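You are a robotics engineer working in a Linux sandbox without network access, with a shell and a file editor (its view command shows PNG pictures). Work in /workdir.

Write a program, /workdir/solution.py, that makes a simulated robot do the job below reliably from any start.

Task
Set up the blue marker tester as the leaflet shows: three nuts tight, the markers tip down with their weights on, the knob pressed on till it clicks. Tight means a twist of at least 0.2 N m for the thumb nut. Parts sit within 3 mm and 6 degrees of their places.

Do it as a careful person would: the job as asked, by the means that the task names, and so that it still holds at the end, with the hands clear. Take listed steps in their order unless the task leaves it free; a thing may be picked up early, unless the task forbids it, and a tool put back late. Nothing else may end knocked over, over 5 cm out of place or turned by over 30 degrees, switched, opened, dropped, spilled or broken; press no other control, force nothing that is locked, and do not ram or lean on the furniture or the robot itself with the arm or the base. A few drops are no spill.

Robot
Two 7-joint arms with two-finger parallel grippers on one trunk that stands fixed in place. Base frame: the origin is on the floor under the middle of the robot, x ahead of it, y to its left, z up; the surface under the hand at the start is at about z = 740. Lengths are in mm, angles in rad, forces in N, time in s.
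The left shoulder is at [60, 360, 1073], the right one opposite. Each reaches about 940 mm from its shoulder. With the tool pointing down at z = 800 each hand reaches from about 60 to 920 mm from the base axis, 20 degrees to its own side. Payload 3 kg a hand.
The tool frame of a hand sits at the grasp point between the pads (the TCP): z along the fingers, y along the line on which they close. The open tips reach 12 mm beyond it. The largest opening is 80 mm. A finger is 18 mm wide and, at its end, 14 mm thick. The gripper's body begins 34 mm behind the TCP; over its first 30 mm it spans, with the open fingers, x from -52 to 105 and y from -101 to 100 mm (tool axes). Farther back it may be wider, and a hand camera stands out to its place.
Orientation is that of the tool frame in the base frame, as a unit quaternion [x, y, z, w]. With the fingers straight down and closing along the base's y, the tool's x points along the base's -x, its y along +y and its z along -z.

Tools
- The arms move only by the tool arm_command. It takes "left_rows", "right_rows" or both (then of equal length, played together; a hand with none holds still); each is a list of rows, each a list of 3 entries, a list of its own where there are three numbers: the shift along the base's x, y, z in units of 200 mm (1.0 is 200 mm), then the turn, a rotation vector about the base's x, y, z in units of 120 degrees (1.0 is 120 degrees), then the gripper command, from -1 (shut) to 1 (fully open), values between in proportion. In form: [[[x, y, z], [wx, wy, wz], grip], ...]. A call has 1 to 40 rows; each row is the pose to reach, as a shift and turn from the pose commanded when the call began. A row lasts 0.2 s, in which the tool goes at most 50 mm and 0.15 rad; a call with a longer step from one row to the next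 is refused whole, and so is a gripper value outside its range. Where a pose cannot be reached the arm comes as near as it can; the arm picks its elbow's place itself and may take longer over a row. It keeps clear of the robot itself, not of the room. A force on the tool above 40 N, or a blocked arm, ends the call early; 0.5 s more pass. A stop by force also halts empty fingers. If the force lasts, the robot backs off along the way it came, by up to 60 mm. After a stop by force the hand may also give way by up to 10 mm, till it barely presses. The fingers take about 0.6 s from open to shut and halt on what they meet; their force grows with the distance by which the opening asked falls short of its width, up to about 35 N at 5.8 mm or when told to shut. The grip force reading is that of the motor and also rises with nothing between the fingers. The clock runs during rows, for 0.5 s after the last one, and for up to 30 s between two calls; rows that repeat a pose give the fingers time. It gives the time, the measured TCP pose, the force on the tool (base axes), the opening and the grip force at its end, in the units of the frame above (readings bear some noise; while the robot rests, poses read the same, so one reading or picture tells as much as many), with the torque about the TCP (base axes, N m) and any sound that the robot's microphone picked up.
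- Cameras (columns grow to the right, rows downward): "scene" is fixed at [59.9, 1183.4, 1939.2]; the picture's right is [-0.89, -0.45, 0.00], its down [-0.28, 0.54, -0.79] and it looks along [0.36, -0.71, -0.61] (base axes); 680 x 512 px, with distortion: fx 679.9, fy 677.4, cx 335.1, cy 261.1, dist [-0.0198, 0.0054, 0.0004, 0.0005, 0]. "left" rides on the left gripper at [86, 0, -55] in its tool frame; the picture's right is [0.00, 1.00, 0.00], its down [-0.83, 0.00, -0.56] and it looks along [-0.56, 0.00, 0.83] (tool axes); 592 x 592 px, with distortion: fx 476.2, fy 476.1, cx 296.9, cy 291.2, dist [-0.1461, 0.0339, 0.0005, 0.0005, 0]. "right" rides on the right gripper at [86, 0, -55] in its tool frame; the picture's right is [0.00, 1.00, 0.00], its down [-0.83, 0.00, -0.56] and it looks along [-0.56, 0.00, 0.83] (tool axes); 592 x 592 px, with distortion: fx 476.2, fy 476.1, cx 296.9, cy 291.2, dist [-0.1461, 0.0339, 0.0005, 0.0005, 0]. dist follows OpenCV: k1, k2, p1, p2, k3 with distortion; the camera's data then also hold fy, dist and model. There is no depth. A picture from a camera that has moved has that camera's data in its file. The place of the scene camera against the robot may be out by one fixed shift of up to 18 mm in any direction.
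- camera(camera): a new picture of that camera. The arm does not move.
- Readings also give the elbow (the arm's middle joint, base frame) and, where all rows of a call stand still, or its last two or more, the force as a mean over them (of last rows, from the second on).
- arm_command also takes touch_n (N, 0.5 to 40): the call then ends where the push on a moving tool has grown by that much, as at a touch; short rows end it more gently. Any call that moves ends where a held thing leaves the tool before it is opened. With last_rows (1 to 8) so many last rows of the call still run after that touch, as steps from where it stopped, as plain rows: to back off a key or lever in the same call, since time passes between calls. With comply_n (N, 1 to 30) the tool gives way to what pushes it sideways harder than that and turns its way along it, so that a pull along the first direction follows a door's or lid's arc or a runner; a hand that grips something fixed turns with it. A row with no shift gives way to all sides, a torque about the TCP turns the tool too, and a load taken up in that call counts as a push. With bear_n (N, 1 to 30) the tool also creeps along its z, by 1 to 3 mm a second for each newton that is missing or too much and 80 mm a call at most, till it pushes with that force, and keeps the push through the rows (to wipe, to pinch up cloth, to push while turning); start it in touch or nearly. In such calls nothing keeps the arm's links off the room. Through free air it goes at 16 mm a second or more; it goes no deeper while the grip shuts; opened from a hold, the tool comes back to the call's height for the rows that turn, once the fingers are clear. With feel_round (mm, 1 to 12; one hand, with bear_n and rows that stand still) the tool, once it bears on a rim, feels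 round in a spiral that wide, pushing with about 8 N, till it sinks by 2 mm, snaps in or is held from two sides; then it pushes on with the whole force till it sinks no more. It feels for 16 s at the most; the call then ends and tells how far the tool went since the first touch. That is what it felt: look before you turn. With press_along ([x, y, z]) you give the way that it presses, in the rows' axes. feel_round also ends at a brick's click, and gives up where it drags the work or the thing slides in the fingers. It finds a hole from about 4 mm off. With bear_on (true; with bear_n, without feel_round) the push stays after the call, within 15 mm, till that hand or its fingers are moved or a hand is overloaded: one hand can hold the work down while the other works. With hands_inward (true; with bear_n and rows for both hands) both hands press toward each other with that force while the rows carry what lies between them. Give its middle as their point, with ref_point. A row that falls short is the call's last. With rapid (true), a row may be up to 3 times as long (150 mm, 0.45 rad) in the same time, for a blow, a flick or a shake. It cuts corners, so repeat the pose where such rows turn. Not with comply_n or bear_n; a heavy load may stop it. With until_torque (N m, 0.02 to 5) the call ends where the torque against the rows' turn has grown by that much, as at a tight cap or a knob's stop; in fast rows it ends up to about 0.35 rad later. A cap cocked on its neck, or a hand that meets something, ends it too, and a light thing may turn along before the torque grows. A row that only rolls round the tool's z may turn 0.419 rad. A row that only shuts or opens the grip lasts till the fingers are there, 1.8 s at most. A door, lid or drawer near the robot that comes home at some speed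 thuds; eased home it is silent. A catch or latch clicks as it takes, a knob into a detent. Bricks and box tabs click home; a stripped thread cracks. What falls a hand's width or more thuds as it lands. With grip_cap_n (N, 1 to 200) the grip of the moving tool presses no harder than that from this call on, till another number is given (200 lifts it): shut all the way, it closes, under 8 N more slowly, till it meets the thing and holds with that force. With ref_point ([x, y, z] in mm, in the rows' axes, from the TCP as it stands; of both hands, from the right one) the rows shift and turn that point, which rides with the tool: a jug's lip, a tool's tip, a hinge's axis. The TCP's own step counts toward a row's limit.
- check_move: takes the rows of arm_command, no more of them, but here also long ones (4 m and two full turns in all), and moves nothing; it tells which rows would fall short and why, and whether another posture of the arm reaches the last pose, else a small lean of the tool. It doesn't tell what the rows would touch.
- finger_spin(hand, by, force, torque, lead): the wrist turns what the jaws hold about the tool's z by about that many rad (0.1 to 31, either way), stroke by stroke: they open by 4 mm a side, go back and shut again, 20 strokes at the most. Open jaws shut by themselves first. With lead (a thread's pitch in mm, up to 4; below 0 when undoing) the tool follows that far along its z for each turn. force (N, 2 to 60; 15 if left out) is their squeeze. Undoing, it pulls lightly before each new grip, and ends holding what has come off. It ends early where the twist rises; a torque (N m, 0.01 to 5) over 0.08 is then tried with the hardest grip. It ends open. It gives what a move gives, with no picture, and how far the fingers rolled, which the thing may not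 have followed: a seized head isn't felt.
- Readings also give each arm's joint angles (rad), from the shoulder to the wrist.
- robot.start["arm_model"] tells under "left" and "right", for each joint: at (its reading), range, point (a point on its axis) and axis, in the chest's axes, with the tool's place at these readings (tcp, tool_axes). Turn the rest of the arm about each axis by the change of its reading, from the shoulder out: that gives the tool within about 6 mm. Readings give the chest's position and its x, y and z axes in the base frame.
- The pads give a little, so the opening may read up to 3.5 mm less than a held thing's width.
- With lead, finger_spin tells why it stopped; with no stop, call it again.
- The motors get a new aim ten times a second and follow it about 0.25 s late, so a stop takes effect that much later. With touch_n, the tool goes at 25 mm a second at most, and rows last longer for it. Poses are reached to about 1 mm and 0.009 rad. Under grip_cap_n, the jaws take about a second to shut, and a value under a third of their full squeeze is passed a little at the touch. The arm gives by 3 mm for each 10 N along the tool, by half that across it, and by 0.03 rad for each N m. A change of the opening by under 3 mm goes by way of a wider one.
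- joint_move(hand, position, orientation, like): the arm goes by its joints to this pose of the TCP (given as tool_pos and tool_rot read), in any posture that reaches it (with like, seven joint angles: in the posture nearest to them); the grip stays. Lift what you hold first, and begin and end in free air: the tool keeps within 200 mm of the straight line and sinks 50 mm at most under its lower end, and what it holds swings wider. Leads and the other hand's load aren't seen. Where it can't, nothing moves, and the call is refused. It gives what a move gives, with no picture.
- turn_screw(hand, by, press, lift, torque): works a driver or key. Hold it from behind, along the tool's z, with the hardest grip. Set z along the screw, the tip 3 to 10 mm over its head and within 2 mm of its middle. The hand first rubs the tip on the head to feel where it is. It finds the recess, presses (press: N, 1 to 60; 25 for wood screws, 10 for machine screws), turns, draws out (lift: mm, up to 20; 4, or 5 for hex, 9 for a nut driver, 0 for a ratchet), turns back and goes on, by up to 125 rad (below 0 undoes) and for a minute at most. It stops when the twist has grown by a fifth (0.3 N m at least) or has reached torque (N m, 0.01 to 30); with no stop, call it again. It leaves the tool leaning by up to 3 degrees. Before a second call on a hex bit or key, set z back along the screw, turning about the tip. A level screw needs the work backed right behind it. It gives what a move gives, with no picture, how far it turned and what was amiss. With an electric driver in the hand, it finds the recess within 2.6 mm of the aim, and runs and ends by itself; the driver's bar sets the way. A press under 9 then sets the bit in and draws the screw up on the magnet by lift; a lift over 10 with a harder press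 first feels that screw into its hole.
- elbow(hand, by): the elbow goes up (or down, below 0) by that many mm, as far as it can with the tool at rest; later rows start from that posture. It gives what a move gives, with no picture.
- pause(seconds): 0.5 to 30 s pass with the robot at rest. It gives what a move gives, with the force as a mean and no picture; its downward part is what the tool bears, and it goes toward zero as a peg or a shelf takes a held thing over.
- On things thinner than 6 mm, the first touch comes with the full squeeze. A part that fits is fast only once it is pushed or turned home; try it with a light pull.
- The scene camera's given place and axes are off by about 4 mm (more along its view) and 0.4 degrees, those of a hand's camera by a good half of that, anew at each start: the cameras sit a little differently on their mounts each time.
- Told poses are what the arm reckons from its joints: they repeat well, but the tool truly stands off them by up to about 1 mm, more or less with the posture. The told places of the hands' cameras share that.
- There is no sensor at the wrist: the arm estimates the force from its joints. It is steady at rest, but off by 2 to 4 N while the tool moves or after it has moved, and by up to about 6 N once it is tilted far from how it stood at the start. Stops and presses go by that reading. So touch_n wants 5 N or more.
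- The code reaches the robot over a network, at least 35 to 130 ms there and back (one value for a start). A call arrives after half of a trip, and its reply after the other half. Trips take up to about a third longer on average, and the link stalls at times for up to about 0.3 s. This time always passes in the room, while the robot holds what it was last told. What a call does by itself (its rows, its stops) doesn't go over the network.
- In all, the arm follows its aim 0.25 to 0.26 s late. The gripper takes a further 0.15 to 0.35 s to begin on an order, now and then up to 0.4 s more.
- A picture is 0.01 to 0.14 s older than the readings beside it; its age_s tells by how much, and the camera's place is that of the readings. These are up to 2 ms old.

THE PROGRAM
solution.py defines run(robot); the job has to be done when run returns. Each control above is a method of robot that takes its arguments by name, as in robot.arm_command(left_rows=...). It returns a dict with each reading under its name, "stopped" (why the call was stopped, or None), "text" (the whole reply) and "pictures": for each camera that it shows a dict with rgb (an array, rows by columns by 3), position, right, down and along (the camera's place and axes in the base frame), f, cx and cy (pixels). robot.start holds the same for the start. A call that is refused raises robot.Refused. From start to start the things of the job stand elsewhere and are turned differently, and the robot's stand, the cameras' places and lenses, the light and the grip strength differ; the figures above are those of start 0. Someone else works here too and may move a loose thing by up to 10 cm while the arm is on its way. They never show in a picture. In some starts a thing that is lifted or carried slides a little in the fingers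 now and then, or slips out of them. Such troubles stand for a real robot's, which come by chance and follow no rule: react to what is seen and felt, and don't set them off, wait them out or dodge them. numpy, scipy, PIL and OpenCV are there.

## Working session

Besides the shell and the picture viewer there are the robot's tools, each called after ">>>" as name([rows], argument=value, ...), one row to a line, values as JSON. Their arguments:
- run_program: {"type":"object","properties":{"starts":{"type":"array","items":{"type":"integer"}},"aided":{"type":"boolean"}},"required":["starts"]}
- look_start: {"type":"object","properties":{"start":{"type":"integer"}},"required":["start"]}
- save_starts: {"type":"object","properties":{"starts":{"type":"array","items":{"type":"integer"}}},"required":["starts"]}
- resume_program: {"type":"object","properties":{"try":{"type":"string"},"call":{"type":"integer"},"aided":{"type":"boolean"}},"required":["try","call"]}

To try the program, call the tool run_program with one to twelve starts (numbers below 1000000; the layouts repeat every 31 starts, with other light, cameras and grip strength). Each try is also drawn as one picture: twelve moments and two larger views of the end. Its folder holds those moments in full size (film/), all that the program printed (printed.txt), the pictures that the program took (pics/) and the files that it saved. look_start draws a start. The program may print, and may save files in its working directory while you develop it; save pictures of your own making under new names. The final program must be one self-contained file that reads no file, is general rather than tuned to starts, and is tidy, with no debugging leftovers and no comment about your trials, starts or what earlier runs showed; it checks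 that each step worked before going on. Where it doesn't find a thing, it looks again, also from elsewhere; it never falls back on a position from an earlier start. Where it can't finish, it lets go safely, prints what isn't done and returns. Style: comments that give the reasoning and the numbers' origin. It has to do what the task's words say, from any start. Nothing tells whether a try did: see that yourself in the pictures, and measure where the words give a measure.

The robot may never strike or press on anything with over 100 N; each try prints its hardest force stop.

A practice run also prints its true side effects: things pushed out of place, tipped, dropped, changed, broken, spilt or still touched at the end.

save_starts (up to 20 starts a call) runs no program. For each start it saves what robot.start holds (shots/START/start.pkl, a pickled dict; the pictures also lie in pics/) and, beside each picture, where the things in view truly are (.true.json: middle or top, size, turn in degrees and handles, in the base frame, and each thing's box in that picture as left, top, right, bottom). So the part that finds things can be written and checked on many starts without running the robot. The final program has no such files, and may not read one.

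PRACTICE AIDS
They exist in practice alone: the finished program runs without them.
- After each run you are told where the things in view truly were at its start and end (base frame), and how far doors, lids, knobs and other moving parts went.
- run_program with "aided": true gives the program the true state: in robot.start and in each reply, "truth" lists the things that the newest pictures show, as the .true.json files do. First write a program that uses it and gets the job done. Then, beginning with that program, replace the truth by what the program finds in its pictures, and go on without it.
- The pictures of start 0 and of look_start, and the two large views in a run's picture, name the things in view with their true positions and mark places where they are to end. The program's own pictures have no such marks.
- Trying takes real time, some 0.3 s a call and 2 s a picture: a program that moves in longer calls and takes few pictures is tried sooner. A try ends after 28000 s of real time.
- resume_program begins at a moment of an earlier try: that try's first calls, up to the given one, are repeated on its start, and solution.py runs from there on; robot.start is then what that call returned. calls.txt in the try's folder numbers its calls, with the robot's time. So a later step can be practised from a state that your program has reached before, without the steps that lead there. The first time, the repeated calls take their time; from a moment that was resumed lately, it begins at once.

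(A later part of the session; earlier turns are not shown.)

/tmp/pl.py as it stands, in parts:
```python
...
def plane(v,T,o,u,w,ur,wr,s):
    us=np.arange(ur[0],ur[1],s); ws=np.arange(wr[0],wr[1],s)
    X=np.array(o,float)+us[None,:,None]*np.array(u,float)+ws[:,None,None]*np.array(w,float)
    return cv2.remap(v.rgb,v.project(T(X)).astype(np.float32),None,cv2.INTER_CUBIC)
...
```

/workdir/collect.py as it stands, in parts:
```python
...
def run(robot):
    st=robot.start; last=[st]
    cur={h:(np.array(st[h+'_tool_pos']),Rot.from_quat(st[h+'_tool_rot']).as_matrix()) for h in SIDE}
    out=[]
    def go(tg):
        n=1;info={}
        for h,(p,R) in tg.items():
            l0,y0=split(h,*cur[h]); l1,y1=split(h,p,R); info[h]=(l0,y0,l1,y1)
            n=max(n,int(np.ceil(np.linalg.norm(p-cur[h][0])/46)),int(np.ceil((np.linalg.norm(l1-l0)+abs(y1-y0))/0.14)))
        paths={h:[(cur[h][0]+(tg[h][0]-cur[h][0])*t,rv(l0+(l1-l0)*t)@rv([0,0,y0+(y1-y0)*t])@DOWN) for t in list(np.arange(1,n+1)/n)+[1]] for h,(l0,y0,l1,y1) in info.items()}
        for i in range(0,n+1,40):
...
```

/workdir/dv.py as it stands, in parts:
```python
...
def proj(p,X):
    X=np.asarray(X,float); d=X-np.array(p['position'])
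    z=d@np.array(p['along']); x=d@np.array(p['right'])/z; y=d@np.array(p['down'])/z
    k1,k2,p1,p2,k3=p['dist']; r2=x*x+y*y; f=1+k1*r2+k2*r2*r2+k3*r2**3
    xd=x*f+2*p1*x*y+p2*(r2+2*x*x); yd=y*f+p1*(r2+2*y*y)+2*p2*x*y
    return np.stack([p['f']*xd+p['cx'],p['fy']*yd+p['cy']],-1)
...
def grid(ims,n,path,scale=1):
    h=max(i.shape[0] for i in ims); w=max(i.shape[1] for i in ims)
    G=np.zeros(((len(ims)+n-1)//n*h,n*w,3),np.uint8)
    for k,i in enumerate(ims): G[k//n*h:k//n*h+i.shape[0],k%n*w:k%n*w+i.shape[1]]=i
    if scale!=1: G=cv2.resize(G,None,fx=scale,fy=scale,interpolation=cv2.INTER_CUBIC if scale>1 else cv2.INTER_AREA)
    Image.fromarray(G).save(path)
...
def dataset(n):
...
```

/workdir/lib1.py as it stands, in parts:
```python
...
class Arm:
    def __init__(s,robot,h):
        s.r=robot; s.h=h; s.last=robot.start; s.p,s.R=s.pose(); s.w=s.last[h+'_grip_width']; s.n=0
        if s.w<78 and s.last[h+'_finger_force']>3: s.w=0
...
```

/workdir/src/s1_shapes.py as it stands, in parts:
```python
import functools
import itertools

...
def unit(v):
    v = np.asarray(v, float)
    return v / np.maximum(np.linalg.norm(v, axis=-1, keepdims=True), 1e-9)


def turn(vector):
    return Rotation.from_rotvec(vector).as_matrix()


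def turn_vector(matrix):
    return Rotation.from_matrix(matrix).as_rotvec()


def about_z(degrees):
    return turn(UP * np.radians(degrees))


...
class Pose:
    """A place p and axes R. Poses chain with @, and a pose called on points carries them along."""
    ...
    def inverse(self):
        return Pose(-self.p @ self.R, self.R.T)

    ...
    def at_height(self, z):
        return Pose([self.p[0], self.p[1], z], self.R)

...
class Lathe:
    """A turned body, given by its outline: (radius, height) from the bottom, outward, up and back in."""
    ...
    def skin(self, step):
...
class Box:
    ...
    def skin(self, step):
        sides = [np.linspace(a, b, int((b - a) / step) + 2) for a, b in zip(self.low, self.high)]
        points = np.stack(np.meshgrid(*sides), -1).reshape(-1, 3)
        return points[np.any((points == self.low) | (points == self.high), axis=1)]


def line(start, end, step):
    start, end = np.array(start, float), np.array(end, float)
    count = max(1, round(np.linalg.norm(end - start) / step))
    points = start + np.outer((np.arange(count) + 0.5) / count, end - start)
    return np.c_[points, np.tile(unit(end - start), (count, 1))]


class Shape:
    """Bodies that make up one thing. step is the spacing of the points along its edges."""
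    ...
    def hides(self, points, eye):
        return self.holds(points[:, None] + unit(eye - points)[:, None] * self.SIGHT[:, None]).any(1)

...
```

```bash
cd /workdir; cat > src/s2_vision.py <<'E'


# ---------------------------------------------------------------- pictures

DARK = 15.0    # grey levels added under a contrast, so that the grain of dark places isn't taken for edges
FAINT = 0.035  # a step of this share of the brightness per pixel counts as half an edge
WAYS = 8       # edge directions that are told apart

# Colours are read as log(red / green), log(blue / green), which shade leaves alone. The mat, the
# commonest colour in view, serves as grey card against each camera's cast: it lies this far from grey.
MAT_CHROMA = np.array([-0.17, -0.08])
# Hue (degrees), its tolerance and the least saturation, in that same plane.
TONES = {'yellow': (-80, 15, 0.3), 'brown': (-48, 17, 0.3), 'red': (0, 28, 0.35), 'blue': (118, 35, 0.18)}


def sharpness(contrast):
    return contrast ** 2 / (contrast ** 2 + FAINT ** 2)


def disc_kernel(radius):
    y, x = np.ogrid[-int(radius):int(radius) + 1, -int(radius):int(radius) + 1]
    return (np.hypot(x, y) <= radius).astype(np.uint8)


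def grown(image, radius):
    return cv2.dilate(image.astype(np.uint8) if image.dtype == bool else image, disc_kernel(radius)).astype(image.dtype)


def chroma_of(rgb):
    logs = np.log(cv2.GaussianBlur(rgb.astype(np.float32), (0, 0), 1.2) + 3)
    return logs[..., [0, 2]] - logs[..., [1]]


def colour_cast(pictures):
    """What grey looks like to a camera, from the commonest greenish colour in its pictures."""
    chroma = np.concatenate([chroma_of(picture['rgb'])[::4, ::4].reshape(-1, 2) for picture in pictures])
    counts, reds, blues = np.histogram2d(*chroma.T, bins=50, range=[(-0.55, -0.05), (-0.35, 0.15)])
    row, col = np.unravel_index(np.argmax(cv2.GaussianBlur(counts, (0, 0), 1.5)), counts.shape)
    return np.array([reds[row], blues[col]]) + 0.005 - MAT_CHROMA


def way_index(normals):
    return np.round(np.arctan2(normals[..., 1], normals[..., 0]) * WAYS / np.pi).astype(int) % WAYS


class View:
    """A picture with its camera (x right, y down, z along the view). blind: groups of points whose
    hulls block the view, as the fingers do."""

    def __init__(self, picture, camera, cast=(0, 0), blind=()):
        self.camera, self.eye, self.cast = camera, camera.p, np.float32(cast)
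        self.focal = np.array([picture['f'], picture.get('fy', picture['f'])])
        self.middle = np.array([picture['cx'], picture['cy']])
        self.lens = np.array(picture.get('dist', np.zeros(5)), float)
        self.rgb = cv2.GaussianBlur(picture['rgb'].astype(np.float32), (0, 0), 0.7)
        self.usable = np.zeros(self.rgb.shape[:2], bool)
        self.usable[4:-4, 4:-4] = True
        for points in blind:
            self.usable &= ~grown(self.hull(points), 3)

    def project(self, points):
        q = (np.asarray(points, float) - self.eye) @ self.camera.R
        xy = np.clip(q[..., :2] / np.maximum(q[..., 2:], 1.0), -1.5, 1.5)
        x, y = xy[..., 0], xy[..., 1]
        k1, k2, p1, p2, k3 = self.lens
        r2 = x * x + y * y
        radial = 1 + r2 * (k1 + r2 * (k2 + r2 * k3))
        return np.stack([x * radial + 2 * p1 * x * y + p2 * (r2 + 2 * x * x),
                         y * radial + 2 * p2 * x * y + p1 * (r2 + 2 * y * y)], -1) * self.focal + self.middle

    def pixel(self, image, uv):
        """The image's values at the nearest pixels; the border stands for all that lies outside."""
        col = np.clip(uv[..., 0] + 0.5, 0, image.shape[1] - 1).astype(int)
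        row = np.clip(uv[..., 1] + 0.5, 0, image.shape[0] - 1).astype(int)
        return image[row, col]

    def shows(self, points):
        return self.pixel(self.usable, self.project(points))

    def hull(self, points):
        mask = np.zeros(self.usable.shape, np.uint8)
        return cv2.fillConvexPoly(mask, cv2.convexHull(self.project(points).round().astype(np.int32)), 1) > 0

    def normals(self, points, ways, uv):
        return unit(self.project(points + 0.1 * ways) - uv)[..., ::-1] * [1, -1]

    def outline(self, shape, pose, cover=None):
        """The shape's edge points that this picture can show, their pixels, and the normals there."""
        points, ways = shape.edges(pose, self.eye)
        uv = self.project(points)
        shown = self.pixel(self.usable, uv)
        if cover is not None:
            shown &= ~cover.hides(points, self.eye)
        return points[shown], uv[shown], self.normals(points, ways, uv)[shown]

    @functools.cached_property
    def chroma(self):
        return chroma_of(self.rgb) - self.cast

    def tone(self, name):
        """Which pixels have this colour."""
        if name == 'mat':
            return np.linalg.norm(self.chroma - MAT_CHROMA, axis=2) < 0.07
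        saturation = np.linalg.norm(self.chroma, axis=2)
        if name == 'grey':
            return (saturation < 0.2) & ~self.tone('mat')
        hue, tolerance, least = TONES[name]
        hues = np.degrees(np.arctan2(self.chroma[..., 1], self.chroma[..., 0]))
        return (np.abs(hues - hue) < tolerance) & (saturation > least)

    @functools.cached_property
    def crests(self):
        """Per pixel, how clear an edge runs through it, and the angle of its normal."""
        level = cv2.blur(self.rgb.mean(2), (9, 9)) + DARK
        gx, gy = (cv2.Sobel(self.rgb, cv2.CV_32F, *order) / 8 for order in ((1, 0), (0, 1)))
        xx, xy, yy = (gx * gx).sum(2), (gx * gy).sum(2), (gy * gy).sum(2)
        slope, angle = np.sqrt(np.hypot(xx - yy, 2 * xy)), 0.5 * np.arctan2(2 * xy, xx - yy)
        rows, cols = np.indices(slope.shape, np.float32)
        beside = [cv2.remap(slope, cols + k * np.cos(angle), rows + k * np.sin(angle), cv2.INTER_LINEAR) for k in (-1, 1)]
        return sharpness(slope / level) * (slope >= np.maximum(*beside)), angle

    def nearest_edges(self, uv, normals, reach):
        """How far along each normal the best edge lies (pixels), and how clear it is (0 to 1)."""
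        offsets = np.arange(-np.ceil(reach) - 1.5, np.ceil(reach) + 1.6, 0.5)
        at = (uv[:, None] + normals[:, None] * offsets[:, None]).astype(np.float32)
        along = (normals[:, None, ::-1] * [1, -1]).astype(np.float32)
        strips = [cv2.remap(self.rgb, at + k * along, None, cv2.INTER_LINEAR) for k in (-1, 0, 1)]
        profile = sum(strips) / 3
        level = profile.mean((1, 2))[:, None] + DARK
        slope = np.linalg.norm(profile[:, 2:] - profile[:, :-2], axis=2) / level
        crosswise = np.linalg.norm(strips[2] - strips[0], axis=2)[:, 2:-2] / 2 / level
        before, peak, after = slope[:, :-2], slope[:, 1:-1], slope[:, 2:]
        place = offsets[2:-2] + 0.25 * (after - before) / np.maximum(2 * peak - before - after, 1e-6)
        clear = sharpness(np.maximum(peak - 1.5 * crosswise, 0) * ((peak >= before) & (peak > after)))
        best = np.argmax(clear * (peak + 0.3) * np.exp(-(offsets[2:-2] / reach) ** 2), axis=1)
        rows = np.arange(len(uv))
        return np.clip(place[rows, best], -reach - 1, reach + 1), clear[rows, best]


def motion(view, points, uv, normals, centre):
    """How far the points' pixels move along their normals for small shifts of, and turns about, the centre."""
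    shift = np.stack([((view.project(points + 0.01 * e) - uv) * normals).sum(1) * 100 for e in np.eye(3)], 1)
    return np.c_[shift, np.cross(points - centre, shift)]


def fit(shape, pose, views, doubt, reaches=(4, 3, 2, 1.5, 1.5), cover=None):
    """Moves the shape till its edges lie on those of the pictures. doubt: how far each of the three shifts
    (mm) and turns (degrees) may be off at the outset. Gives the pose and the share of the edges found."""
    weight = 1 / (np.r_[doubt[:3], np.radians(doubt[3:])] + 1e-6) ** 2
    moved, score = np.zeros(6), 0.0
    for reach in reaches:
        rows = []
        for view in views:
            points, uv, normals = view.outline(shape, pose, cover)
            if len(points) >= 8:
                rows.append(np.c_[motion(view, points, uv, normals, pose.p), *view.nearest_edges(uv, normals, reach)])
        if not rows:
            return pose, 0.0
        rows = np.concatenate(rows)
        slope, gap, clear = rows[:, :6], rows[:, 6], rows[:, 7]
        step = np.zeros(6)
        for _ in range(4):
            agree = clear / (1 + ((gap - slope @ step) / (0.5 * reach)) ** 2) ** 2
            step = np.linalg.solve(slope.T @ (slope * agree[:, None]) + np.diag(weight),
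                                   slope.T @ (gap * agree) - weight * moved)
        moved += step
        pose = Pose(pose.p + step[:3], turn(step[3:]) @ pose.R)
        score = np.mean(clear * np.exp(-(gap - slope @ step) ** 2))
    return pose, score
E
cat > src/s3_kit.py <<'E'


# ---------------------------------------------------------------- the kit

# All sizes are in mm, measured on the kit with the hand cameras. A part's origin is its middle, and
# its z points up once it is fitted.
TABLE = 740.0


@dataclass(eq=False)
class Kind:
    name: str
    shape: Shape
    count: int = 1
    tone: str = 'grey'
    width: float = 0       # across the place where it is gripped
    zone: tuple = (0, 0)   # the heights between which it can be gripped
    lean: float = 20       # degrees by which the hand may lean while it is fitted
    turned: bool = True    # the same from all sides
    two_ended: bool = False

    @property
    def bottom(self):
        return self.shape.skin(4)[:, 2].min()

    @property
    def top(self):
        return self.shape.skin(4)[:, 2].max()

    @property
    def size(self):
        return np.linalg.norm(self.shape.skin(4), axis=1).max()


def pin(radius, low, high, x=0, y=0, chamfer=0):
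    top = [(radius, high - chamfer), (radius - chamfer, high)] if chamfer else [(radius, high)]
    return Lathe([(0, low), (radius, low), *top, (0, high)], at=(x, y, 0))


def hole(radius, low, high, x=0, y=0):
    return Lathe([(0, low), (radius, low), (radius, high), (0, high)], at=(x, y, 0), cut=True)


# Places on the tester, from the middle of its top; x points away from the robot, y to the left.
SPINDLE, SHAFT = (0, 0), (-58, -82)
STUDS = (42, 88), (42, -88)
GUIDES = (42, 40), (42, 0), (42, -40)
SPINDLE_TOP, SHAFT_TOP, STUD_TOP = 40, 10, 90
TESTER = Kind('tester', Shape(
    Box((-79, -109, -40), (79, 109, 0)), pin(4, 0, SPINDLE_TOP, chamfer=1), pin(3, 0, SHAFT_TOP, *SHAFT),
    *(pin(4, 0, STUD_TOP, *stud, chamfer=1) for stud in STUDS),
    *(Box((80, y - 10, -40), (100, y + 10, -36)) for y in (-63, 63)),
    *(pin(5, -36, -32, 90, y) for y in (-63, 63)), step=4), tone='blue', turned=False)

# The parts board with its pegs and the marker rack, from the middle of its top.
PILLAR_PEGS = [(50, y) for y in (-46, 0, 46)]
RACK_HOLES = [(100, y) for y in (-46, 0, 46)]
BOARD = Kind('board', Shape(
    Box((-125, -70, -10), (125, 70, 0)), Box((82, -70, 0), (118, 70, 48)),
    *(pin(radius, 0, 6, x, y) for x, radius in ((-100, 3.5), (-50, 7), (0, 7), (50, 3.5)) for y in (-46, 0, 46)),
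    *(hole(9.5, 8, 48, *at) for at in RACK_HOLES), step=4), turned=False)

KNOB = Kind('knob', Shape(Lathe([(3, -9), (12.6, -9), (12.6, -6.3), (10.7, -5), (10.9, 7.5), (9.4, 9), (0, 9)])),
            tone='red', width=22, zone=(-5, 8), lean=15)
RING = Kind('ring', Shape(Lathe([(4.5, -4.3), (5.2, -5), (13.75, -5), (13.75, 5), (5.2, 5), (4.5, 4.3)])),
            tone='brown', width=27.5, zone=(-5, 5), lean=15, two_ended=True)
DISC = Kind('disc', Shape(Lathe([(4.5, -10), (66, -10), (66, -5.3), (15.6, -5.3), (15.6, 9.8), (5.2, 9.8), (4.5, 9)]),
                          step=3), width=31.2, zone=(-4, 10))
NUT = Kind('nut', Shape(Lathe([(4.3, -7.5), (8, -7.5), (8, -3.5), (13.2, -3.5), (13.2, 7.5), (5.1, 7.5), (4.3, 6.7)])),
           count=3, tone='yellow', width=26.4, zone=(-3.5, 7.5), lean=6)
PILLAR = Kind('pillar', Shape(Lathe([(4.6, -35), (8.8, -35), (8.8, 35), (4.8, 35)])),
              count=2, width=17.8, zone=(-35, 35), lean=48, two_ended=True)
BAR = Kind('bar', Shape(Box((-18, -104, -5), (18, 104, 5)), *(hole(5.2, -5, 5, 0, y) for y in (-88, 88)),
                        *(hole(12, -5, 5, 0, y) for y in (-40, 0, 40)), step=3),
           width=36, zone=(-5, 5), lean=15, turned=False, two_ended=True)
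BUSH = Kind('bush', Shape(Lathe([(8.4, -15), (11.2, -15), (11.2, 0.9), (13.9, 0.9), (13.9, 14.7), (10.1, 14.9), (8.4, 12.8)])),
            count=3, width=27.8, zone=(1, 15), lean=25)
MARKER = Kind('marker', Shape(Lathe([(0, -66), (2, -62), (5, -52), (5.3, -45), (7.9, -38), (7.9, -9), (7.9, 32),
                                     (7.9, 65.5), (0, 65.5)])), count=3, width=15.8, zone=(-38, 65), lean=48)
WEIGHT = Kind('weight', Shape(Lathe([(0, 0), (9, 0), (9, -14), (13, -14), (13, 13), (12.05, 14), (0, 14)])),
              count=3, width=26, zone=(-14, 13), lean=25)
SMALL_KINDS = KNOB, RING, NUT, BUSH, WEIGHT


# ---------------------------------------------------------------- the hand

# The hand camera's place on the hand, from the robot's description.
NOMINAL_MOUNT = Pose([86, 0, -55], np.array([[0, 1, 0], unit([-0.8277, 0, -0.5613]), unit([-0.5613, 0, 0.8277])]).T)


def finger_hulls(opening):
    """Corner points round each finger, in the tool frame."""
    sections = (9.2, 0, 14, 10), (9.2, 0, 15, -8), (11, 2, 28, -24), (13, 2, 30, -38)
    return [np.array([(x, side * (opening / 2 + y), z) for half, inner, outer, z in sections
                      for x in (-half, half) for y in (inner, outer)]) for side in (1, -1)]


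class FingerLines:
    """The edges of the finger tips that the hand's own camera sees well."""
    cut = False

    def __init__(self, opening):
        self.lines = [np.array(ends) * [1, side, 1] + [0, side * opening / 2, 0] for side in (1, -1) for ends in (
            [(9.12, 0.5, 9.16), (9.12, 8, 9.16)], [(9.12, 9.07, -4.6), (9.12, 9.07, 8.4)],
            [(9.12, 13.88, -4), (9.12, 13.88, 8.4)], [(-8.9, 1, -5.5), (-8.9, 7, -5.5)],
            [(-7, 8.28, -5.6), (7, 8.28, -5.6)])]

    def holds(self, points):
        return np.zeros(points.shape[:-1], bool)

    def edges(self, eye, step):
        return np.concatenate([line(start, end, step) for start, end in self.lines])


def true_mount(pictures, opening):
    """Each camera sits a few mm off its nominal place, too much for these fits. Where the fingers
    show in its pictures tells by how much."""
    views = [View(picture, NOMINAL_MOUNT) for picture in pictures]
    fingers = Shape(FingerLines(opening), step=1.0)
    starts = [Pose(shift) for shift in itertools.product((-2.5, 0, 2.5), repeat=3)]
    rough = max((fit(fingers, start, views[:1], [3, 3, 3, 0.2, 0.02, 0.2], (8, 6, 4, 3, 2)) for start in starts),
                key=lambda found: found[1])[0]
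    pose, score = fit(fingers, Pose(rough.p), views, [3, 3, 3, 0.2, 0.02, 0.2])
    return pose.inverse() @ NOMINAL_MOUNT, score
E
sed -i 's/^import itertools$/import itertools\nfrom dataclasses import dataclass/' src/s1_shapes.py
cat > dev.py <<'E'
import glob,pickle,time,sys
from dv import *
for _f in sorted(glob.glob('/workdir/src/s*.py')): exec(compile(open(_f).read(),_f,'exec'))
np.set_printoptions(precision=2,suppress=True,linewidth=200)
def told(p): 
    U,_,V=np.linalg.svd(np.array([p['right'],p['down'],p['along']]).T); return Pose(p['position'],U@V)
def toolpose(d): return Pose(d['state'][d['hand']+'_tool_pos'],Rot.from_quat(d['state'][d['hand']+'_tool_rot']).as_matrix())
def overlay(view,items,centre=None,half=100,zoom=3,gamma=0.75,size=None,label=None,cover=None):
    im=view.rgb
    if centre is None: c=np.array([296,296]); half=296
    else: c=np.clip(view.project(centre),-200,800).round().astype(int)
    if size: zoom=size/(2*half)
    M=np.array([[zoom,0,(half-c[0]+.5)*zoom-.5],[0,zoom,(half-c[1]+.5)*zoom-.5]],float); n=int(round(2*half*zoom))
    o=cv2.warpAffine(im,M,(n,n),flags=cv2.INTER_CUBIC); o=(255*(o/max(np.percentile(o,99.5),60)).clip(0,1)**gamma).astype(np.uint8).copy()
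    for k,(shape,pose) in enumerate(items):
        _,uv,_=view.outline(shape,pose,cover)
        for q in uv@M[:,:2].T+M[:,2]: cv2.circle(o,(int(q[0]*16),int(q[1]*16)),14,[(255,0,255),(255,255,0),(0,255,255)][k%3],-1,cv2.LINE_AA,4)
    if label: cv2.putText(o,label,(3,14),0,0.45,(255,255,255))
    return o
def tpose(t):
    return Pose(t['centre'],about_z(t['yaw']))
MOUNTS={k:Pose(*v) for k,v in pickle.load(open('/workdir/mounts0.pkl','rb')).items()}
def views_of(n,D,mounts=None):
    casts={h:colour_cast([d['pic'] for d in D[:12] if d['hand']==h]) for h in ('left','right') if any(d['hand']==h for d in D[:12])}
    out=[]
    for d in D:
        tool=toolpose(d); h=d['hand']
        out.append(View(d['pic'],tool@(mounts[h] if mounts else MOUNTS[n,h]),casts[h],[tool(p) for p in finger_hulls(d['state'][h+'_grip_width'])]))
    return out
E
cat > /tmp/b.py <<'E'
import sys; sys.path.insert(0,'/workdir')
from dev import *
ims=[]
for n in range(31):
    D,th,T=dataset(n)
    s=''
    for h in ('left','right'):
        t=time.time(); m,sc=true_mount([d['pic'] for d in D if d['hand']==h][:3],80)
        s+=f' {h} {m.p-MOUNTS[n,h].p} {sc:.2f} {time.time()-t:.1f}s'
    print(n,s)
    if n in (3,22):
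        V=views_of(n,D)
        for v in (V[1],V[4],V[9]):
            o=overlay(v,[(TESTER.shape,Pose(T)),(BOARD.shape,Pose(T+[-30,210,-30]))],zoom=1); o[~v.usable]//=2; ims.append(o)
grid(ims,3,'v/a.png')
E
python /tmp/b.py
```

```text
0  left [-0.09  0.13 -0.14] 0.83 0.2s right [0.12 0.04 0.18] 0.87 0.2s
1  left [-0.16  0.28 -0.25] 0.91 0.2s right [-0.19  0.   -0.3 ] 0.87 0.2s
2  left [ 0.   -0.02  0.01] 0.89 0.2s right [-0.18 -0.01 -0.28] 0.87 0.2s
3  left [-0.06  0.2  -0.09] 0.82 0.2s right [-0.03  0.1  -0.05] 0.88 0.2s
4  left [0.18 0.07 0.27] 0.86 0.2s right [-0.09  0.02 -0.14] 0.89 0.2s
5  left [-0.29  0.23 -0.4 ] 0.86 0.2s right [-0.11 -0.03 -0.15] 0.80 0.2s
6  left [-0.31 -0.17 -0.46] 0.88 0.2s right [ 3.52 -2.34 -2.6 ] 0.50 0.2s
7  left [ 3.61  2.9  -2.46] 0.50 0.2s right [ 0.05 -0.04  0.08] 0.88 0.2s
8  left [-0.1   0.02 -0.14] 0.90 0.2s right [-0.11  0.01 -0.16] 0.90 0.2s
9  left [ 0.07 -0.08  0.12] 0.88 0.2s right [ 0.02 -0.18  0.03] 0.89 0.2s
10  left [-0.06  0.2  -0.09] 0.90 0.2s right [ 0.17 -0.06  0.25] 0.83 0.2s
11  left [-0.19  0.03 -0.3 ] 0.88 0.2s right [-0.15  0.16 -0.24] 0.88 0.2s
12  left [-0.14 -0.4  -0.21] 0.83 0.2s right [-0.14  0.08 -0.22] 0.89 0.2s
13  left [0.01 0.07 0.02] 0.86 0.2s right [ 0.04 -0.07  0.06] 0.88 0.2s
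14  left [ 0.   -0.2   0.01] 0.88 0.2s right [-0.15  0.02 -0.21] 0.86 0.2s
15  left [-0.29  0.15 -0.47] 0.89 0.2s right [-0.03  0.16 -0.03] 0.89 0.2s
16  left [-0.22 -0.07 -0.32] 0.89 0.2s right [0.29 0.24 0.45] 0.87 0.2s
17  left [-2.56 -1.58 -2.23] 0.88 0.2s right [0.05 0.04 0.08] 0.84 0.2s
18  left [ 0.08 -0.13  0.13] 0.86 0.2s right [-0.19 -0.45 -2.1 ] 0.84 0.2s
19  left [-0.03  0.13 -0.03] 0.91 0.3s right [ 0.01 -0.09  0.03] 0.87 0.2s
20  left [-0.22  0.17 -0.32] 0.90 0.2s right [0.06 0.2  0.11] 0.85 0.2s
21  left [0.01 0.27 0.01] 0.87 0.2s right [-0.16 -0.1  -0.25] 0.86 0.2s
22  left [-0.01  0.11 -0.01] 0.89 0.2s right [-0.11 -0.18 -0.17] 0.87 0.2s
23  left [-0.12 -0.04 -0.18] 0.89 0.2s right [-0.   -0.27  0.01] 0.86 0.2s
24  left [-0.08  0.21 -0.11] 0.86 0.2s right [-0.17  0.37 -4.41] 0.85 0.2s
25  left [ 0.02 -0.1   0.04] 0.90 0.2s right [-0.11 -0.06 -0.17] 0.84 0.2s
26  left [0.09 0.33 0.15] 0.87 0.2s right [ 3.4   3.12 -3.14] 0.85 0.2s
27  left [-0.04 -0.38 -0.08] 0.87 0.2s right [-2.82 -1.77 -2.05] 0.87 0.2s
28  left [-0.11  0.03 -0.18] 0.90 0.2s right [-0.26 -0.06 -0.38] 0.90 0.2s
29  left [-0.31  0.22 -0.46] 0.90 0.2s right [-0.1  -0.06 -0.16] 0.86 0.2s
30  left [-0.45  0.   -0.63] 0.89 0.2s right [0.33 0.11 0.53] 0.83 0.2s
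```

View /workdir/v/a.png

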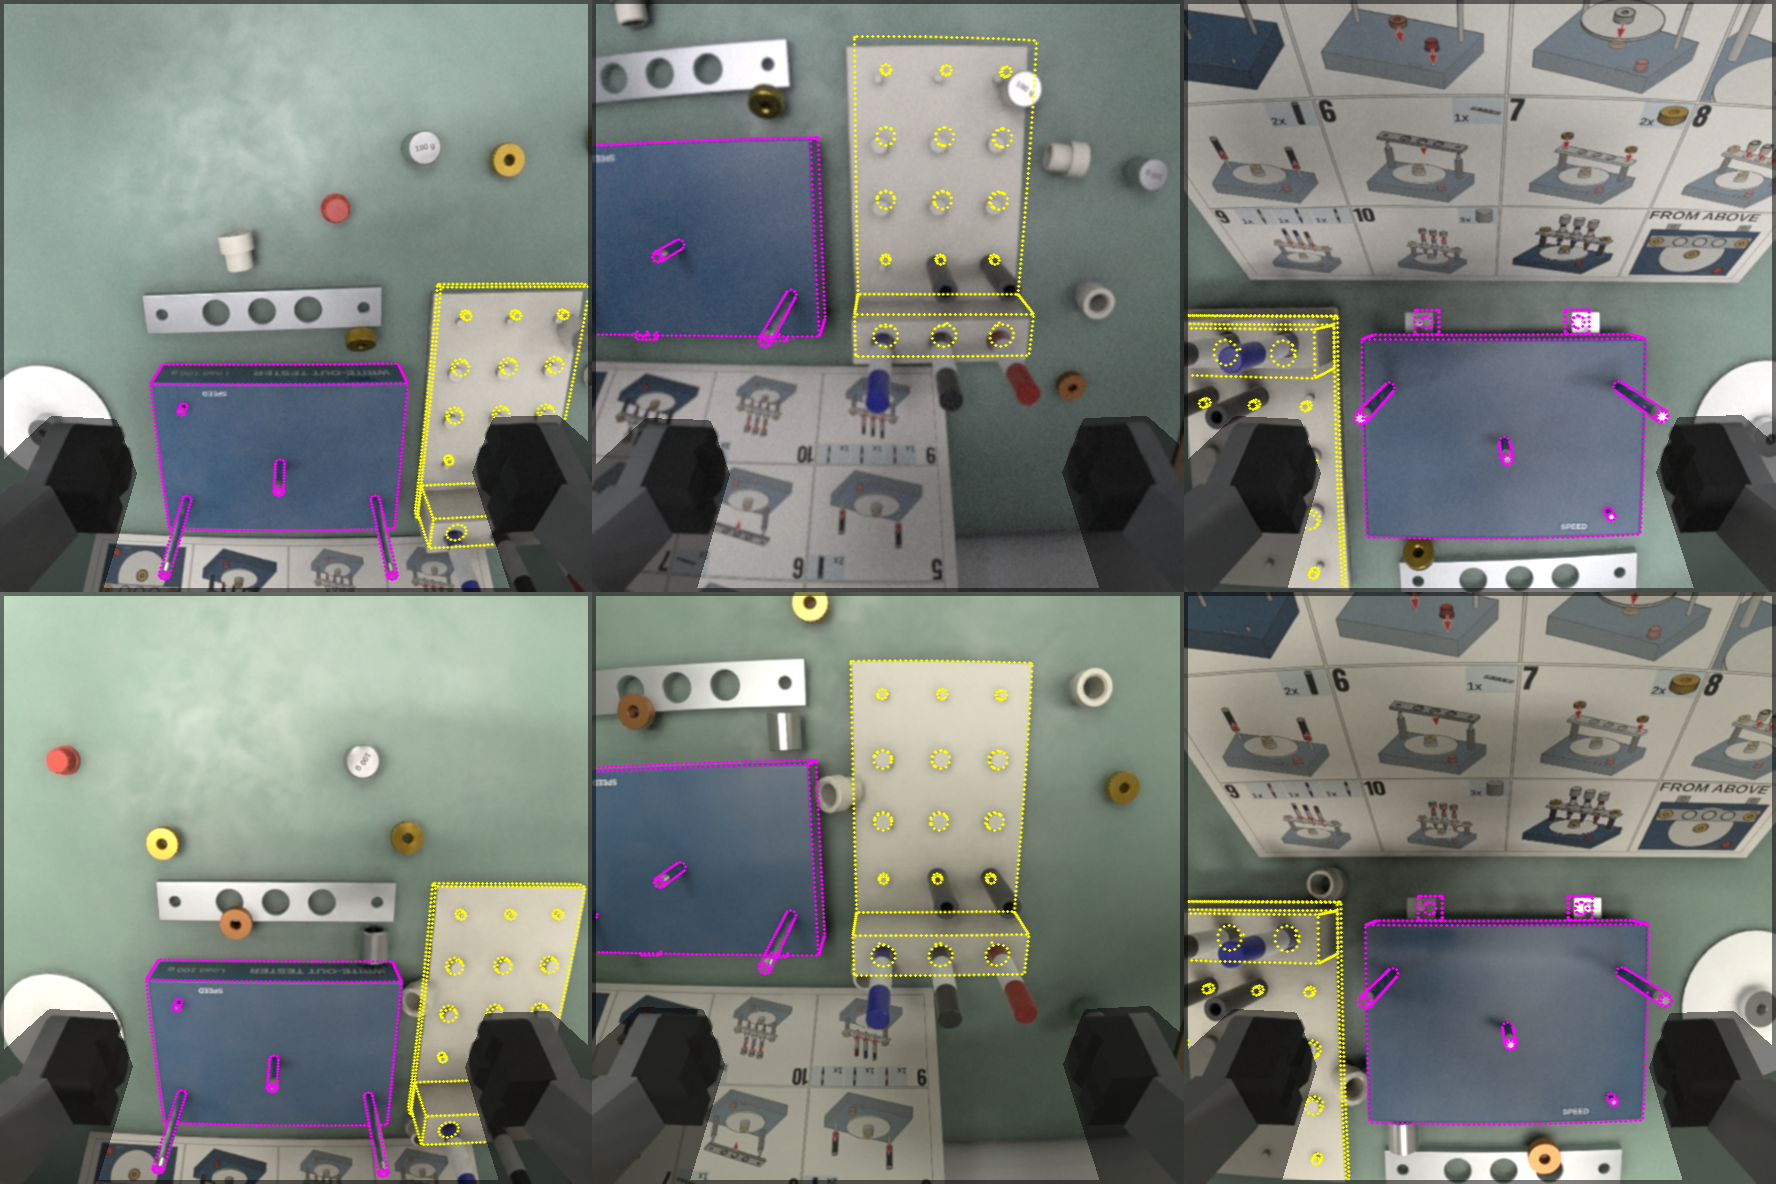

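```bash
cd /workdir; cat > /tmp/b.py <<'E'
import sys; sys.path.insert(0,'/workdir')
from dev import *
ims=[]
F=Shape(FingerLines(80),step=1.0)
for n,h in ((6,'right'),(7,'left'),(17,'left'),(18,'right'),(24,'right'),(26,'right'),(27,'right'),(3,'left')):
    D,th,T=dataset(n)
    ds=[d for d in D if d['hand']==h]
    m,sc=true_mount([d['pic'] for d in ds[:3]],80)
    t=toolpose(ds[0]).inverse()@told(ds[0]['pic'])
    print(n,h,'new',m.p-NOMINAL_MOUNT.p,'old',MOUNTS[n,h].p-NOMINAL_MOUNT.p,'told',t.p-NOMINAL_MOUNT.p,np.degrees(turn_vector(t.R@NOMINAL_MOUNT.R.T)))
    for M in (m,MOUNTS[n,h]):
        v=View(ds[0]['pic'],M); v.rgb=v.rgb.clip(0,80)
        ims.append(np.hstack([overlay(v,[(F,Pose())],[0,s*48,0],70,size=220) for s in (-1,1)]))
grid(ims,4,'v/a.png')
E
python /tmp/b.py
```

```text
6 right new [ 1.01 -2.41  3.81] old [-2.51 -0.07  6.41] told [ 0.52  0.05 -0.54] [-0.02  0.02 -0.03]
7 left new [0.13 2.62 2.68] old [-3.48 -0.28  5.15] told [1.04 0.29 0.78] [-0.14 -0.02  0.01]
17 left new [-1.88 -0.02  0.61] old [0.68 1.55 2.84] told [-1.26  0.67  0.27] [-0.02  0.01  0.09]
18 right new [-1.33  0.12 -1.07] old [-1.14  0.57  1.03] told [ 0.13 -1.24 -0.8 ] [-0.07 -0.07 -0.03]
24 right new [-0.82 -0.05 -1.36] old [-0.65 -0.42  3.04] told [ 0.63 -0.15 -0.43] [-0.16 -0.07 -0.05]
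26 right new [ 1.43  2.58 -3.92] old [-1.98 -0.53 -0.78] told [-0.54  0.32 -1.02] [ 0.04 -0.03  0.05]
27 right new [ 0.41 -2.36 -0.56] old [ 3.23 -0.59  1.5 ] told [ 0.16 -0.42 -0.53] [-0.13 -0.01  0.06]
3 left new [ 0.92 -1.88 -0.14] old [ 0.98 -2.08 -0.05] told [-1.74  0.18 -0.26] [ 0.01 -0.17 -0.02]
```

View /workdir/v/a.png

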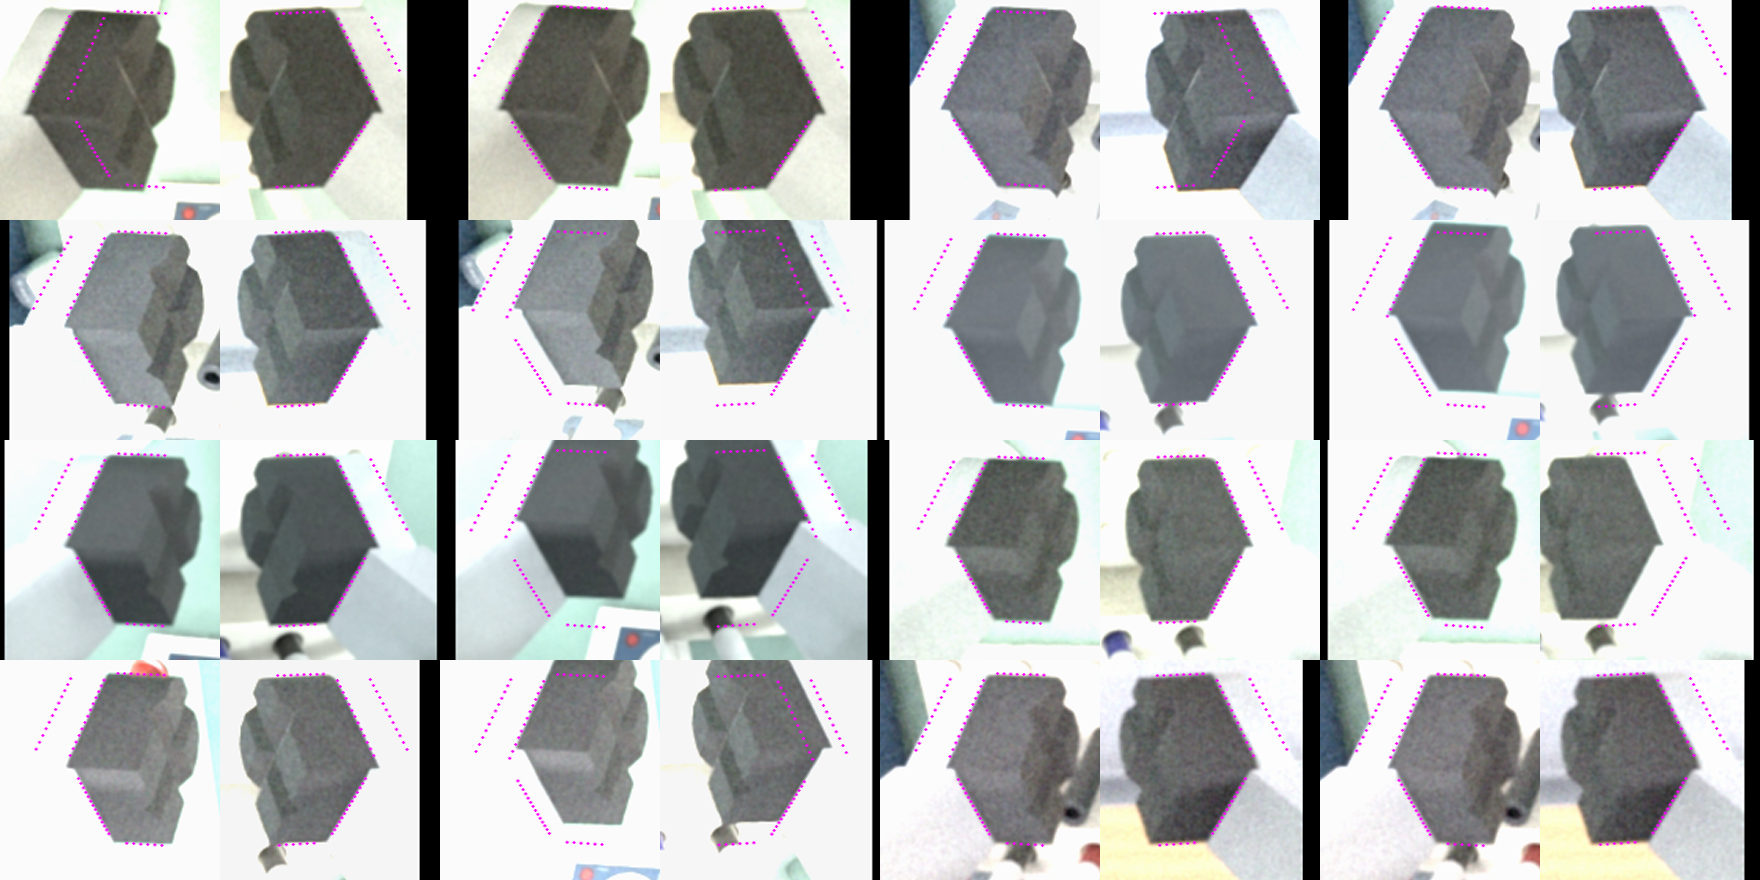

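```bash
cd /workdir; python - <<'E'
s=open('src/s3_kit.py').read()
s=s.replace("itertools.product((-2.5, 0, 2.5), repeat=3)","itertools.product(np.arange(-7.5, 8, 2.5), repeat=3)").replace("(8, 6, 4, 3, 2)) for start","(8, 5, 3)) for start")
s=s.replace("""    *(Box((80, y - 10, -40), (100, y + 10, -36)) for y in (-63, 63)),
    *(pin(5, -36, -32, 90, y) for y in (-63, 63)), step=4)""","""    *(Box((80, y - 13, -40), (98, y + 13, -36)) for y in (-65, 65)),
    *(pin(5, -36, -32, 90, y) for y in (-65, 65)), step=4)""")
open('src/s3_kit.py','w').write(s)
E
cat > /tmp/b.py <<'E'
import sys; sys.path.insert(0,'/workdir')
from dev import *
out={};S=[]
for n in range(31):
    D,th,T=dataset(n)
    for h in ('left','right'):
        t=time.time(); m,sc=true_mount([d['pic'] for d in D if d['hand']==h][:3],80); out[n,h]=(m.p,m.R); S.append([*(m.p-NOMINAL_MOUNT.p),sc,time.time()-t])
S=np.array(S); print(S.mean(0),S.std(0),S.min(0),S.max(0))
pickle.dump(out,open('mounts0.pkl','wb'))
E
python /tmp/b.py
cat > src/s4_world.py <<'E'


# ---------------------------------------------------------------- the map

# The table is mapped in cells of 2 mm, as far as the arms reach.
CELL, CORNER = 2.0, np.array([200.0, -800.0])
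CELLS = np.stack(np.meshgrid(np.arange(CORNER[0], 1200, CELL), np.arange(CORNER[1], 800, CELL), indexing='ij'), -1)


def cell_of(points):
    at = (np.asarray(points)[..., :2] - CORNER) / CELL + 0.5
    return (np.clip(at[..., 0], 0, CELLS.shape[0] - 1).astype(int),
            np.clip(at[..., 1], 0, CELLS.shape[1] - 1).astype(int))


def raised(xy, z):
    return np.concatenate([xy, np.broadcast_to(z, xy.shape[:-1])[..., None]], -1)


@dataclass(eq=False)
class Thing:
    kind: Kind
    pose: Pose
    name: str = ''
    fitted: bool = False

    def skin(self, step=1.5):
        return self.pose(self.kind.shape.skin(step))


class Relief:
    """The height of whatever stands on each cell."""
    SIGHT = np.r_[5:60:4, 60:260:8]

    def __init__(self, ground, things=()):
        self.heights = ground.copy()
        for thing in things:
            points = thing.skin()
            np.maximum.at(self.heights, cell_of(points), points[:, 2].astype(np.float32))

    def at(self, points):
        return self.heights[cell_of(points)]

    def hides(self, points, eye):
        rays = points[..., None, :] + unit(eye - points)[..., None, :] * self.SIGHT[:, None]
        return np.any(self.at(rays) > rays[..., 2] + 2, axis=-1)


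BARE_TABLE = np.full(CELLS.shape[:2], TABLE, np.float32)


def tone_map(views, tone, z):
    """Per cell: how many views show the point at height z, and in how many it has the tone."""
    seen, toned = np.zeros((2,) + BARE_TABLE.shape, np.float32)
    for view in views:
        uv = view.project(raised(CELLS, z))
        shown = view.pixel(view.usable, uv)
        seen += shown
        toned += shown & view.pixel(view.tone(tone), uv)
    return seen, toned


def footprint_matches(kind, inside, outside, yaws, lying=False, count=6):
    """The places and yaws at which the kind's footprint covers most of inside and its fringe most of outside."""
    reach = int(kind.size / CELL) + 8
    found = []
    for yaw in yaws:
        R = about_z(yaw) @ turn([0, np.pi / 2 * lying, 0])
        corners = (kind.shape.skin(4) @ R.T)[:, 1::-1] / CELL + reach
        body = cv2.fillConvexPoly(np.zeros((2 * reach + 1,) * 2, np.float32),
                                  cv2.convexHull(corners.round().astype(np.int32)), 1)
        fringe = grown(body, 5) - body
        match = cv2.filter2D(inside, -1, body / body.sum()) + cv2.filter2D(outside, -1, fringe / fringe.sum())
        best = np.unravel_index(np.argmax(match), match.shape)
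        found.append((match[best], Pose([*CELLS[best], 0], R)))
    return [pose for _, pose in sorted(found, key=lambda entry: -entry[0])[:count]]


FLAT = [4, 4, 0.5, 0, 0, 3]  # doubts of a thing that lies flat at a known height
WIDE = 8, 6, 4, 3, 2, 1.5    # reaches, in pixels, of a fit from a rough place


def find_flat(kind, views, inside, outside, yaws, cover=None):
    """The best fit of a large thing that stands flat on the table, and its score."""
    rough = footprint_matches(kind, inside, outside, yaws)
    return max((fit(kind.shape, pose.at_height(TABLE - kind.bottom), views, FLAT, WIDE, cover) for pose in rough),
               key=lambda found: found[1])


def blue_maps(views):
    seen, blue = tone_map(views, 'blue', TABLE - TESTER.bottom)
    share = blue / np.maximum(seen, 1)
    return share, 1 - share


def mat_maps(views):
    """The cells that are covered by something, and those where some view shows the bare mat."""
    seen, mat = tone_map(views, 'mat', TABLE + 8)
    bare = (mat > 0.2 * seen) & (mat > 0)
    return ((seen > 0) & ~bare).astype(np.float32), bare.astype(np.float32)


def foreign_ground(covered, bare, known, tester):
    """Heights of all that isn't part of the job: large patches that hide the mat, and what wasn't seen."""
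    on_mat = cv2.fillConvexPoly(np.zeros(bare.shape, np.uint8), cv2.convexHull(cv2.findNonZero(
        cv2.morphologyEx(bare.astype(np.uint8), cv2.MORPH_OPEN, disc_kernel(12)))), 1) > 0
    other = (bare == 0) & ~grown(known.heights > TABLE, 2)
    # Parts are under 45 mm across, so a patch that holds a circle of 56 mm is something else.
    other = cv2.morphologyEx(other.astype(np.uint8), cv2.MORPH_OPEN, disc_kernel(14)) > 0
    # Behind the tester stand leaflets, 270 mm high, which lean back by 26 degrees: they rise by
    # 2 mm for each mm from their front edge. The other kit's pens are 160 mm high.
    behind = other & (CELLS[..., 0] > tester.p[0] + 115)
    slope = np.minimum(np.cumsum(behind, axis=0) * CELL * 2.05 + 8, 270)
    tall = np.where(behind, slope, 160)
    beside = ~on_mat & (CELLS[..., 0] < tester.p[0] + 115) & (covered > 0) | (CELLS[..., 0] < 400)
    return (TABLE + np.where(other, np.where(beside, 40, tall), 0)).astype(np.float32)
E
cat > /tmp/c.py <<'E'
import sys; sys.path.insert(0,'/workdir')
from dev import *
ims=[]
for n in map(int,sys.argv[1:]):
    D,th,T=dataset(n); V=views_of(n,D[:12]); t=time.time()
    st=pickle.load(open(f'shots/{n}/start.pkl','rb'))
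    V0=[View(p,told(p),colour_cast([p])) for p in st['pictures'].values()]
    rough=footprint_matches(TESTER,*blue_maps(V0),range(-45,45,5))[0]
    te,s1=find_flat(TESTER,V,*blue_maps(V),range(-45,45,5))
    things=[Thing(TESTER,te)]
    cov,bare=mat_maps(V); txt=f'{n} rough {(rough.p-T)[:2]} {rough.yaw:.0f} te {te.p-T} {te.yaw:.2f} {s1:.2f}'
    for kind,yaws in ((BOARD,range(-48,48,4)),(DISC,[0]),(BAR,range(0,180,4))):
        known=Relief(BARE_TABLE,things); free=known.heights==TABLE
        p,s=find_flat(kind,V,cov*free,np.maximum(bare,0.7*~free).astype(np.float32),yaws,known); things.append(Thing(kind,p))
        tr=[x for x in th if kind.name in x['name']]
        txt+=f' | {kind.name} {p.p-(tr[0]["centre"] if tr and kind is not BOARD else T)} {p.yaw:.1f} {s:.2f}'
    known=Relief(BARE_TABLE,things); g=foreign_ground(cov,bare,known,te)
    print(txt,f'{time.time()-t:.1f}s')
    H=Relief(g,things).heights
    im=np.stack([np.clip((H-740)*1.2+50*(H>740),0,255),cov*120,bare*80],-1).astype(np.uint8)[::-1,::-1]
    ims.append(im)
grid(ims,4,'v/a.png',0.6)
E
python /tmp/c.py $(seq 0 2 30)
```

```text
[-0.77 -0.1   0.53  0.87  1.18] [1.88 1.35 2.36 0.02 0.05] [-5.22 -2.64 -5.14  0.8   1.1 ] [3.04 3.12 6.21 0.91 1.39]
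0 rough [-4. 18.] 0 te [-0.43 -0.57  0.96] -0.01 0.52 | board [-30.44 208.79 -30.11] 0.0 0.39 | disc [0.07 0.24 1.57] -0.0 0.69 | bar [0.29 0.65 0.59] 85.6 0.51 11.9s
2 rough [-12.  20.] 0 te [ 0.44  0.79 -1.65] 0.06 0.47 | board [-16.46 209.89 -30.12] -0.7 0.44 | disc [-0.16 -0.06 -1.75] 0.0 0.65 | bar [-0.73 -0.42 -0.51] 22.5 0.48 11.9s
4 rough [-6. -2.] 0 te [ 0.21  0.04 -0.59] -0.13 0.52 | board [-29.29 210.03 -30.97] -0.1 0.42 | disc [ 0.41 -0.63 -0.39] -0.0 0.78 | bar [ 0.07  0.01 -0.97] 179.7 0.55 11.6s
6 rough [-12.  -6.] 5 te [-0.06 -0.26 -2.79] -0.06 0.45 | board [-30.8  210.31 -32.69] 0.1 0.42 | disc [ 0.08 -1.35 -1.16] 0.0 0.54 | bar [-1.48 -1.19  0.3 ] -2.9 0.44 12.1s
8 rough [-10.   0.] 0 te [-0.08 -0.2  -0.98] 0.24 0.52 | board [-30.37 209.91 -31.55] 0.1 0.48 | disc [ 0.54 -0.75  0.15] 0.0 0.76 | bar [-0.4  -0.46 -1.37] 8.4 0.54 11.7s
10 rough [-6. -4.] 5 te [-0.16  0.41  0.86] 0.04 0.42 | board [-30.48 208.94 -30.26] -0.2 0.44 | disc [ 1.01 -0.2   1.2 ] -0.0 0.63 | bar [ 0.28 -0.5  -0.81] 28.9 0.62 11.6s
12 rough [-6. -2.] 0 te [-0.54  0.34 -0.83] -0.27 0.48 | board [-30.42 210.39 -31.26] 0.1 0.42 | disc [-1.4   0.29  0.15] 0.0 0.67 | bar [-0.92  0.5  -0.44] 125.7 0.56 11.5s
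14 rough [-22.  -2.] 0 te [-0.23 -0.06 -0.82] -0.01 0.48 | board [-29.3  210.43 -31.38] 0.0 0.44 | disc [ 0.43 -0.87 -0.94] 0.0 0.72 | bar [-0.64  0.15 -2.24] -178.3 0.55 11.5s
16 rough [ 0. -2.] 0 te [ 0.6  -0.66  1.96] 0.01 0.41 | board [-30.1  209.6  -32.13] -0.0 0.42 | disc [ 1.74 -1.22  1.73] 0.0 0.51 | bar [ 2.12 -0.84  0.1 ] -1.6 0.41 11.6s
18 rough [-14.   0.] 0 te [-0.67  1.46 -0.41] 0.10 0.42 | board [-30.35 210.74 -30.01] 0.0 0.40 | disc [0.26 0.33 0.61] 0.0 0.53 | bar [-0.85  0.49 -0.7 ] 179.2 0.49 11.3s
20 rough [-4. -2.] 0 te [-0.31 -0.25  0.06] 0.06 0.44 | board [-30.61 209.26 -31.2 ] -0.1 0.41 | disc [-0.1  -0.23  0.8 ] 0.0 0.60 | bar [-0.48 -0.37  0.87] -0.0 0.42 11.0s
22 rough [-12.   2.] 0 te [ 0.11  0.78 -1.07] -0.14 0.41 | board [-30.34 210.   -30.19] -0.1 0.42 | disc [-0.2   0.58 -0.27] -0.0 0.56 | bar [-0.13  0.67 -1.58] -0.1 0.44 11.0s
24 rough [-8. -2.] 0 te [-0.31  0.49 -0.34] 0.07 0.45 | board [-30.16 210.11 -30.96] 0.1 0.43 | disc [-0.47  0.46  1.02] 0.0 0.68 | bar [-0.17  0.42 -0.21] -0.0 0.58 11.8s
26 rough [-16.  -2.] 0 te [-1.17  1.45  0.16] 0.18 0.38 | board [-31.97 209.85 -27.3 ] -0.1 0.35 | disc [-0.68  0.91 -1.63] 0.0 0.53 | bar [-1.51  0.4  -0.22] 4.4 0.43 11.7s
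28 rough [-6. -4.] 0 te [-0.05  0.48 -2.13] 0.12 0.45 | board [-30.37 210.03 -31.02] -0.1 0.43 | disc [ 0.96  0.51 -1.8 ] -0.0 0.52 | bar [-0.98  1.21  0.42] 162.8 0.50 11.7s
30 rough [-10.  12.] 0 te [-0.04  0.47  0.28] -0.01 0.38 | board [-33.12 217.12 -29.81] -2.1 0.31 | disc [ 1.27 -0.21  2.3 ] 0.0 0.53 | bar [ 2.25  0.21 -1.82] 133.5 0.50 11.5s
```

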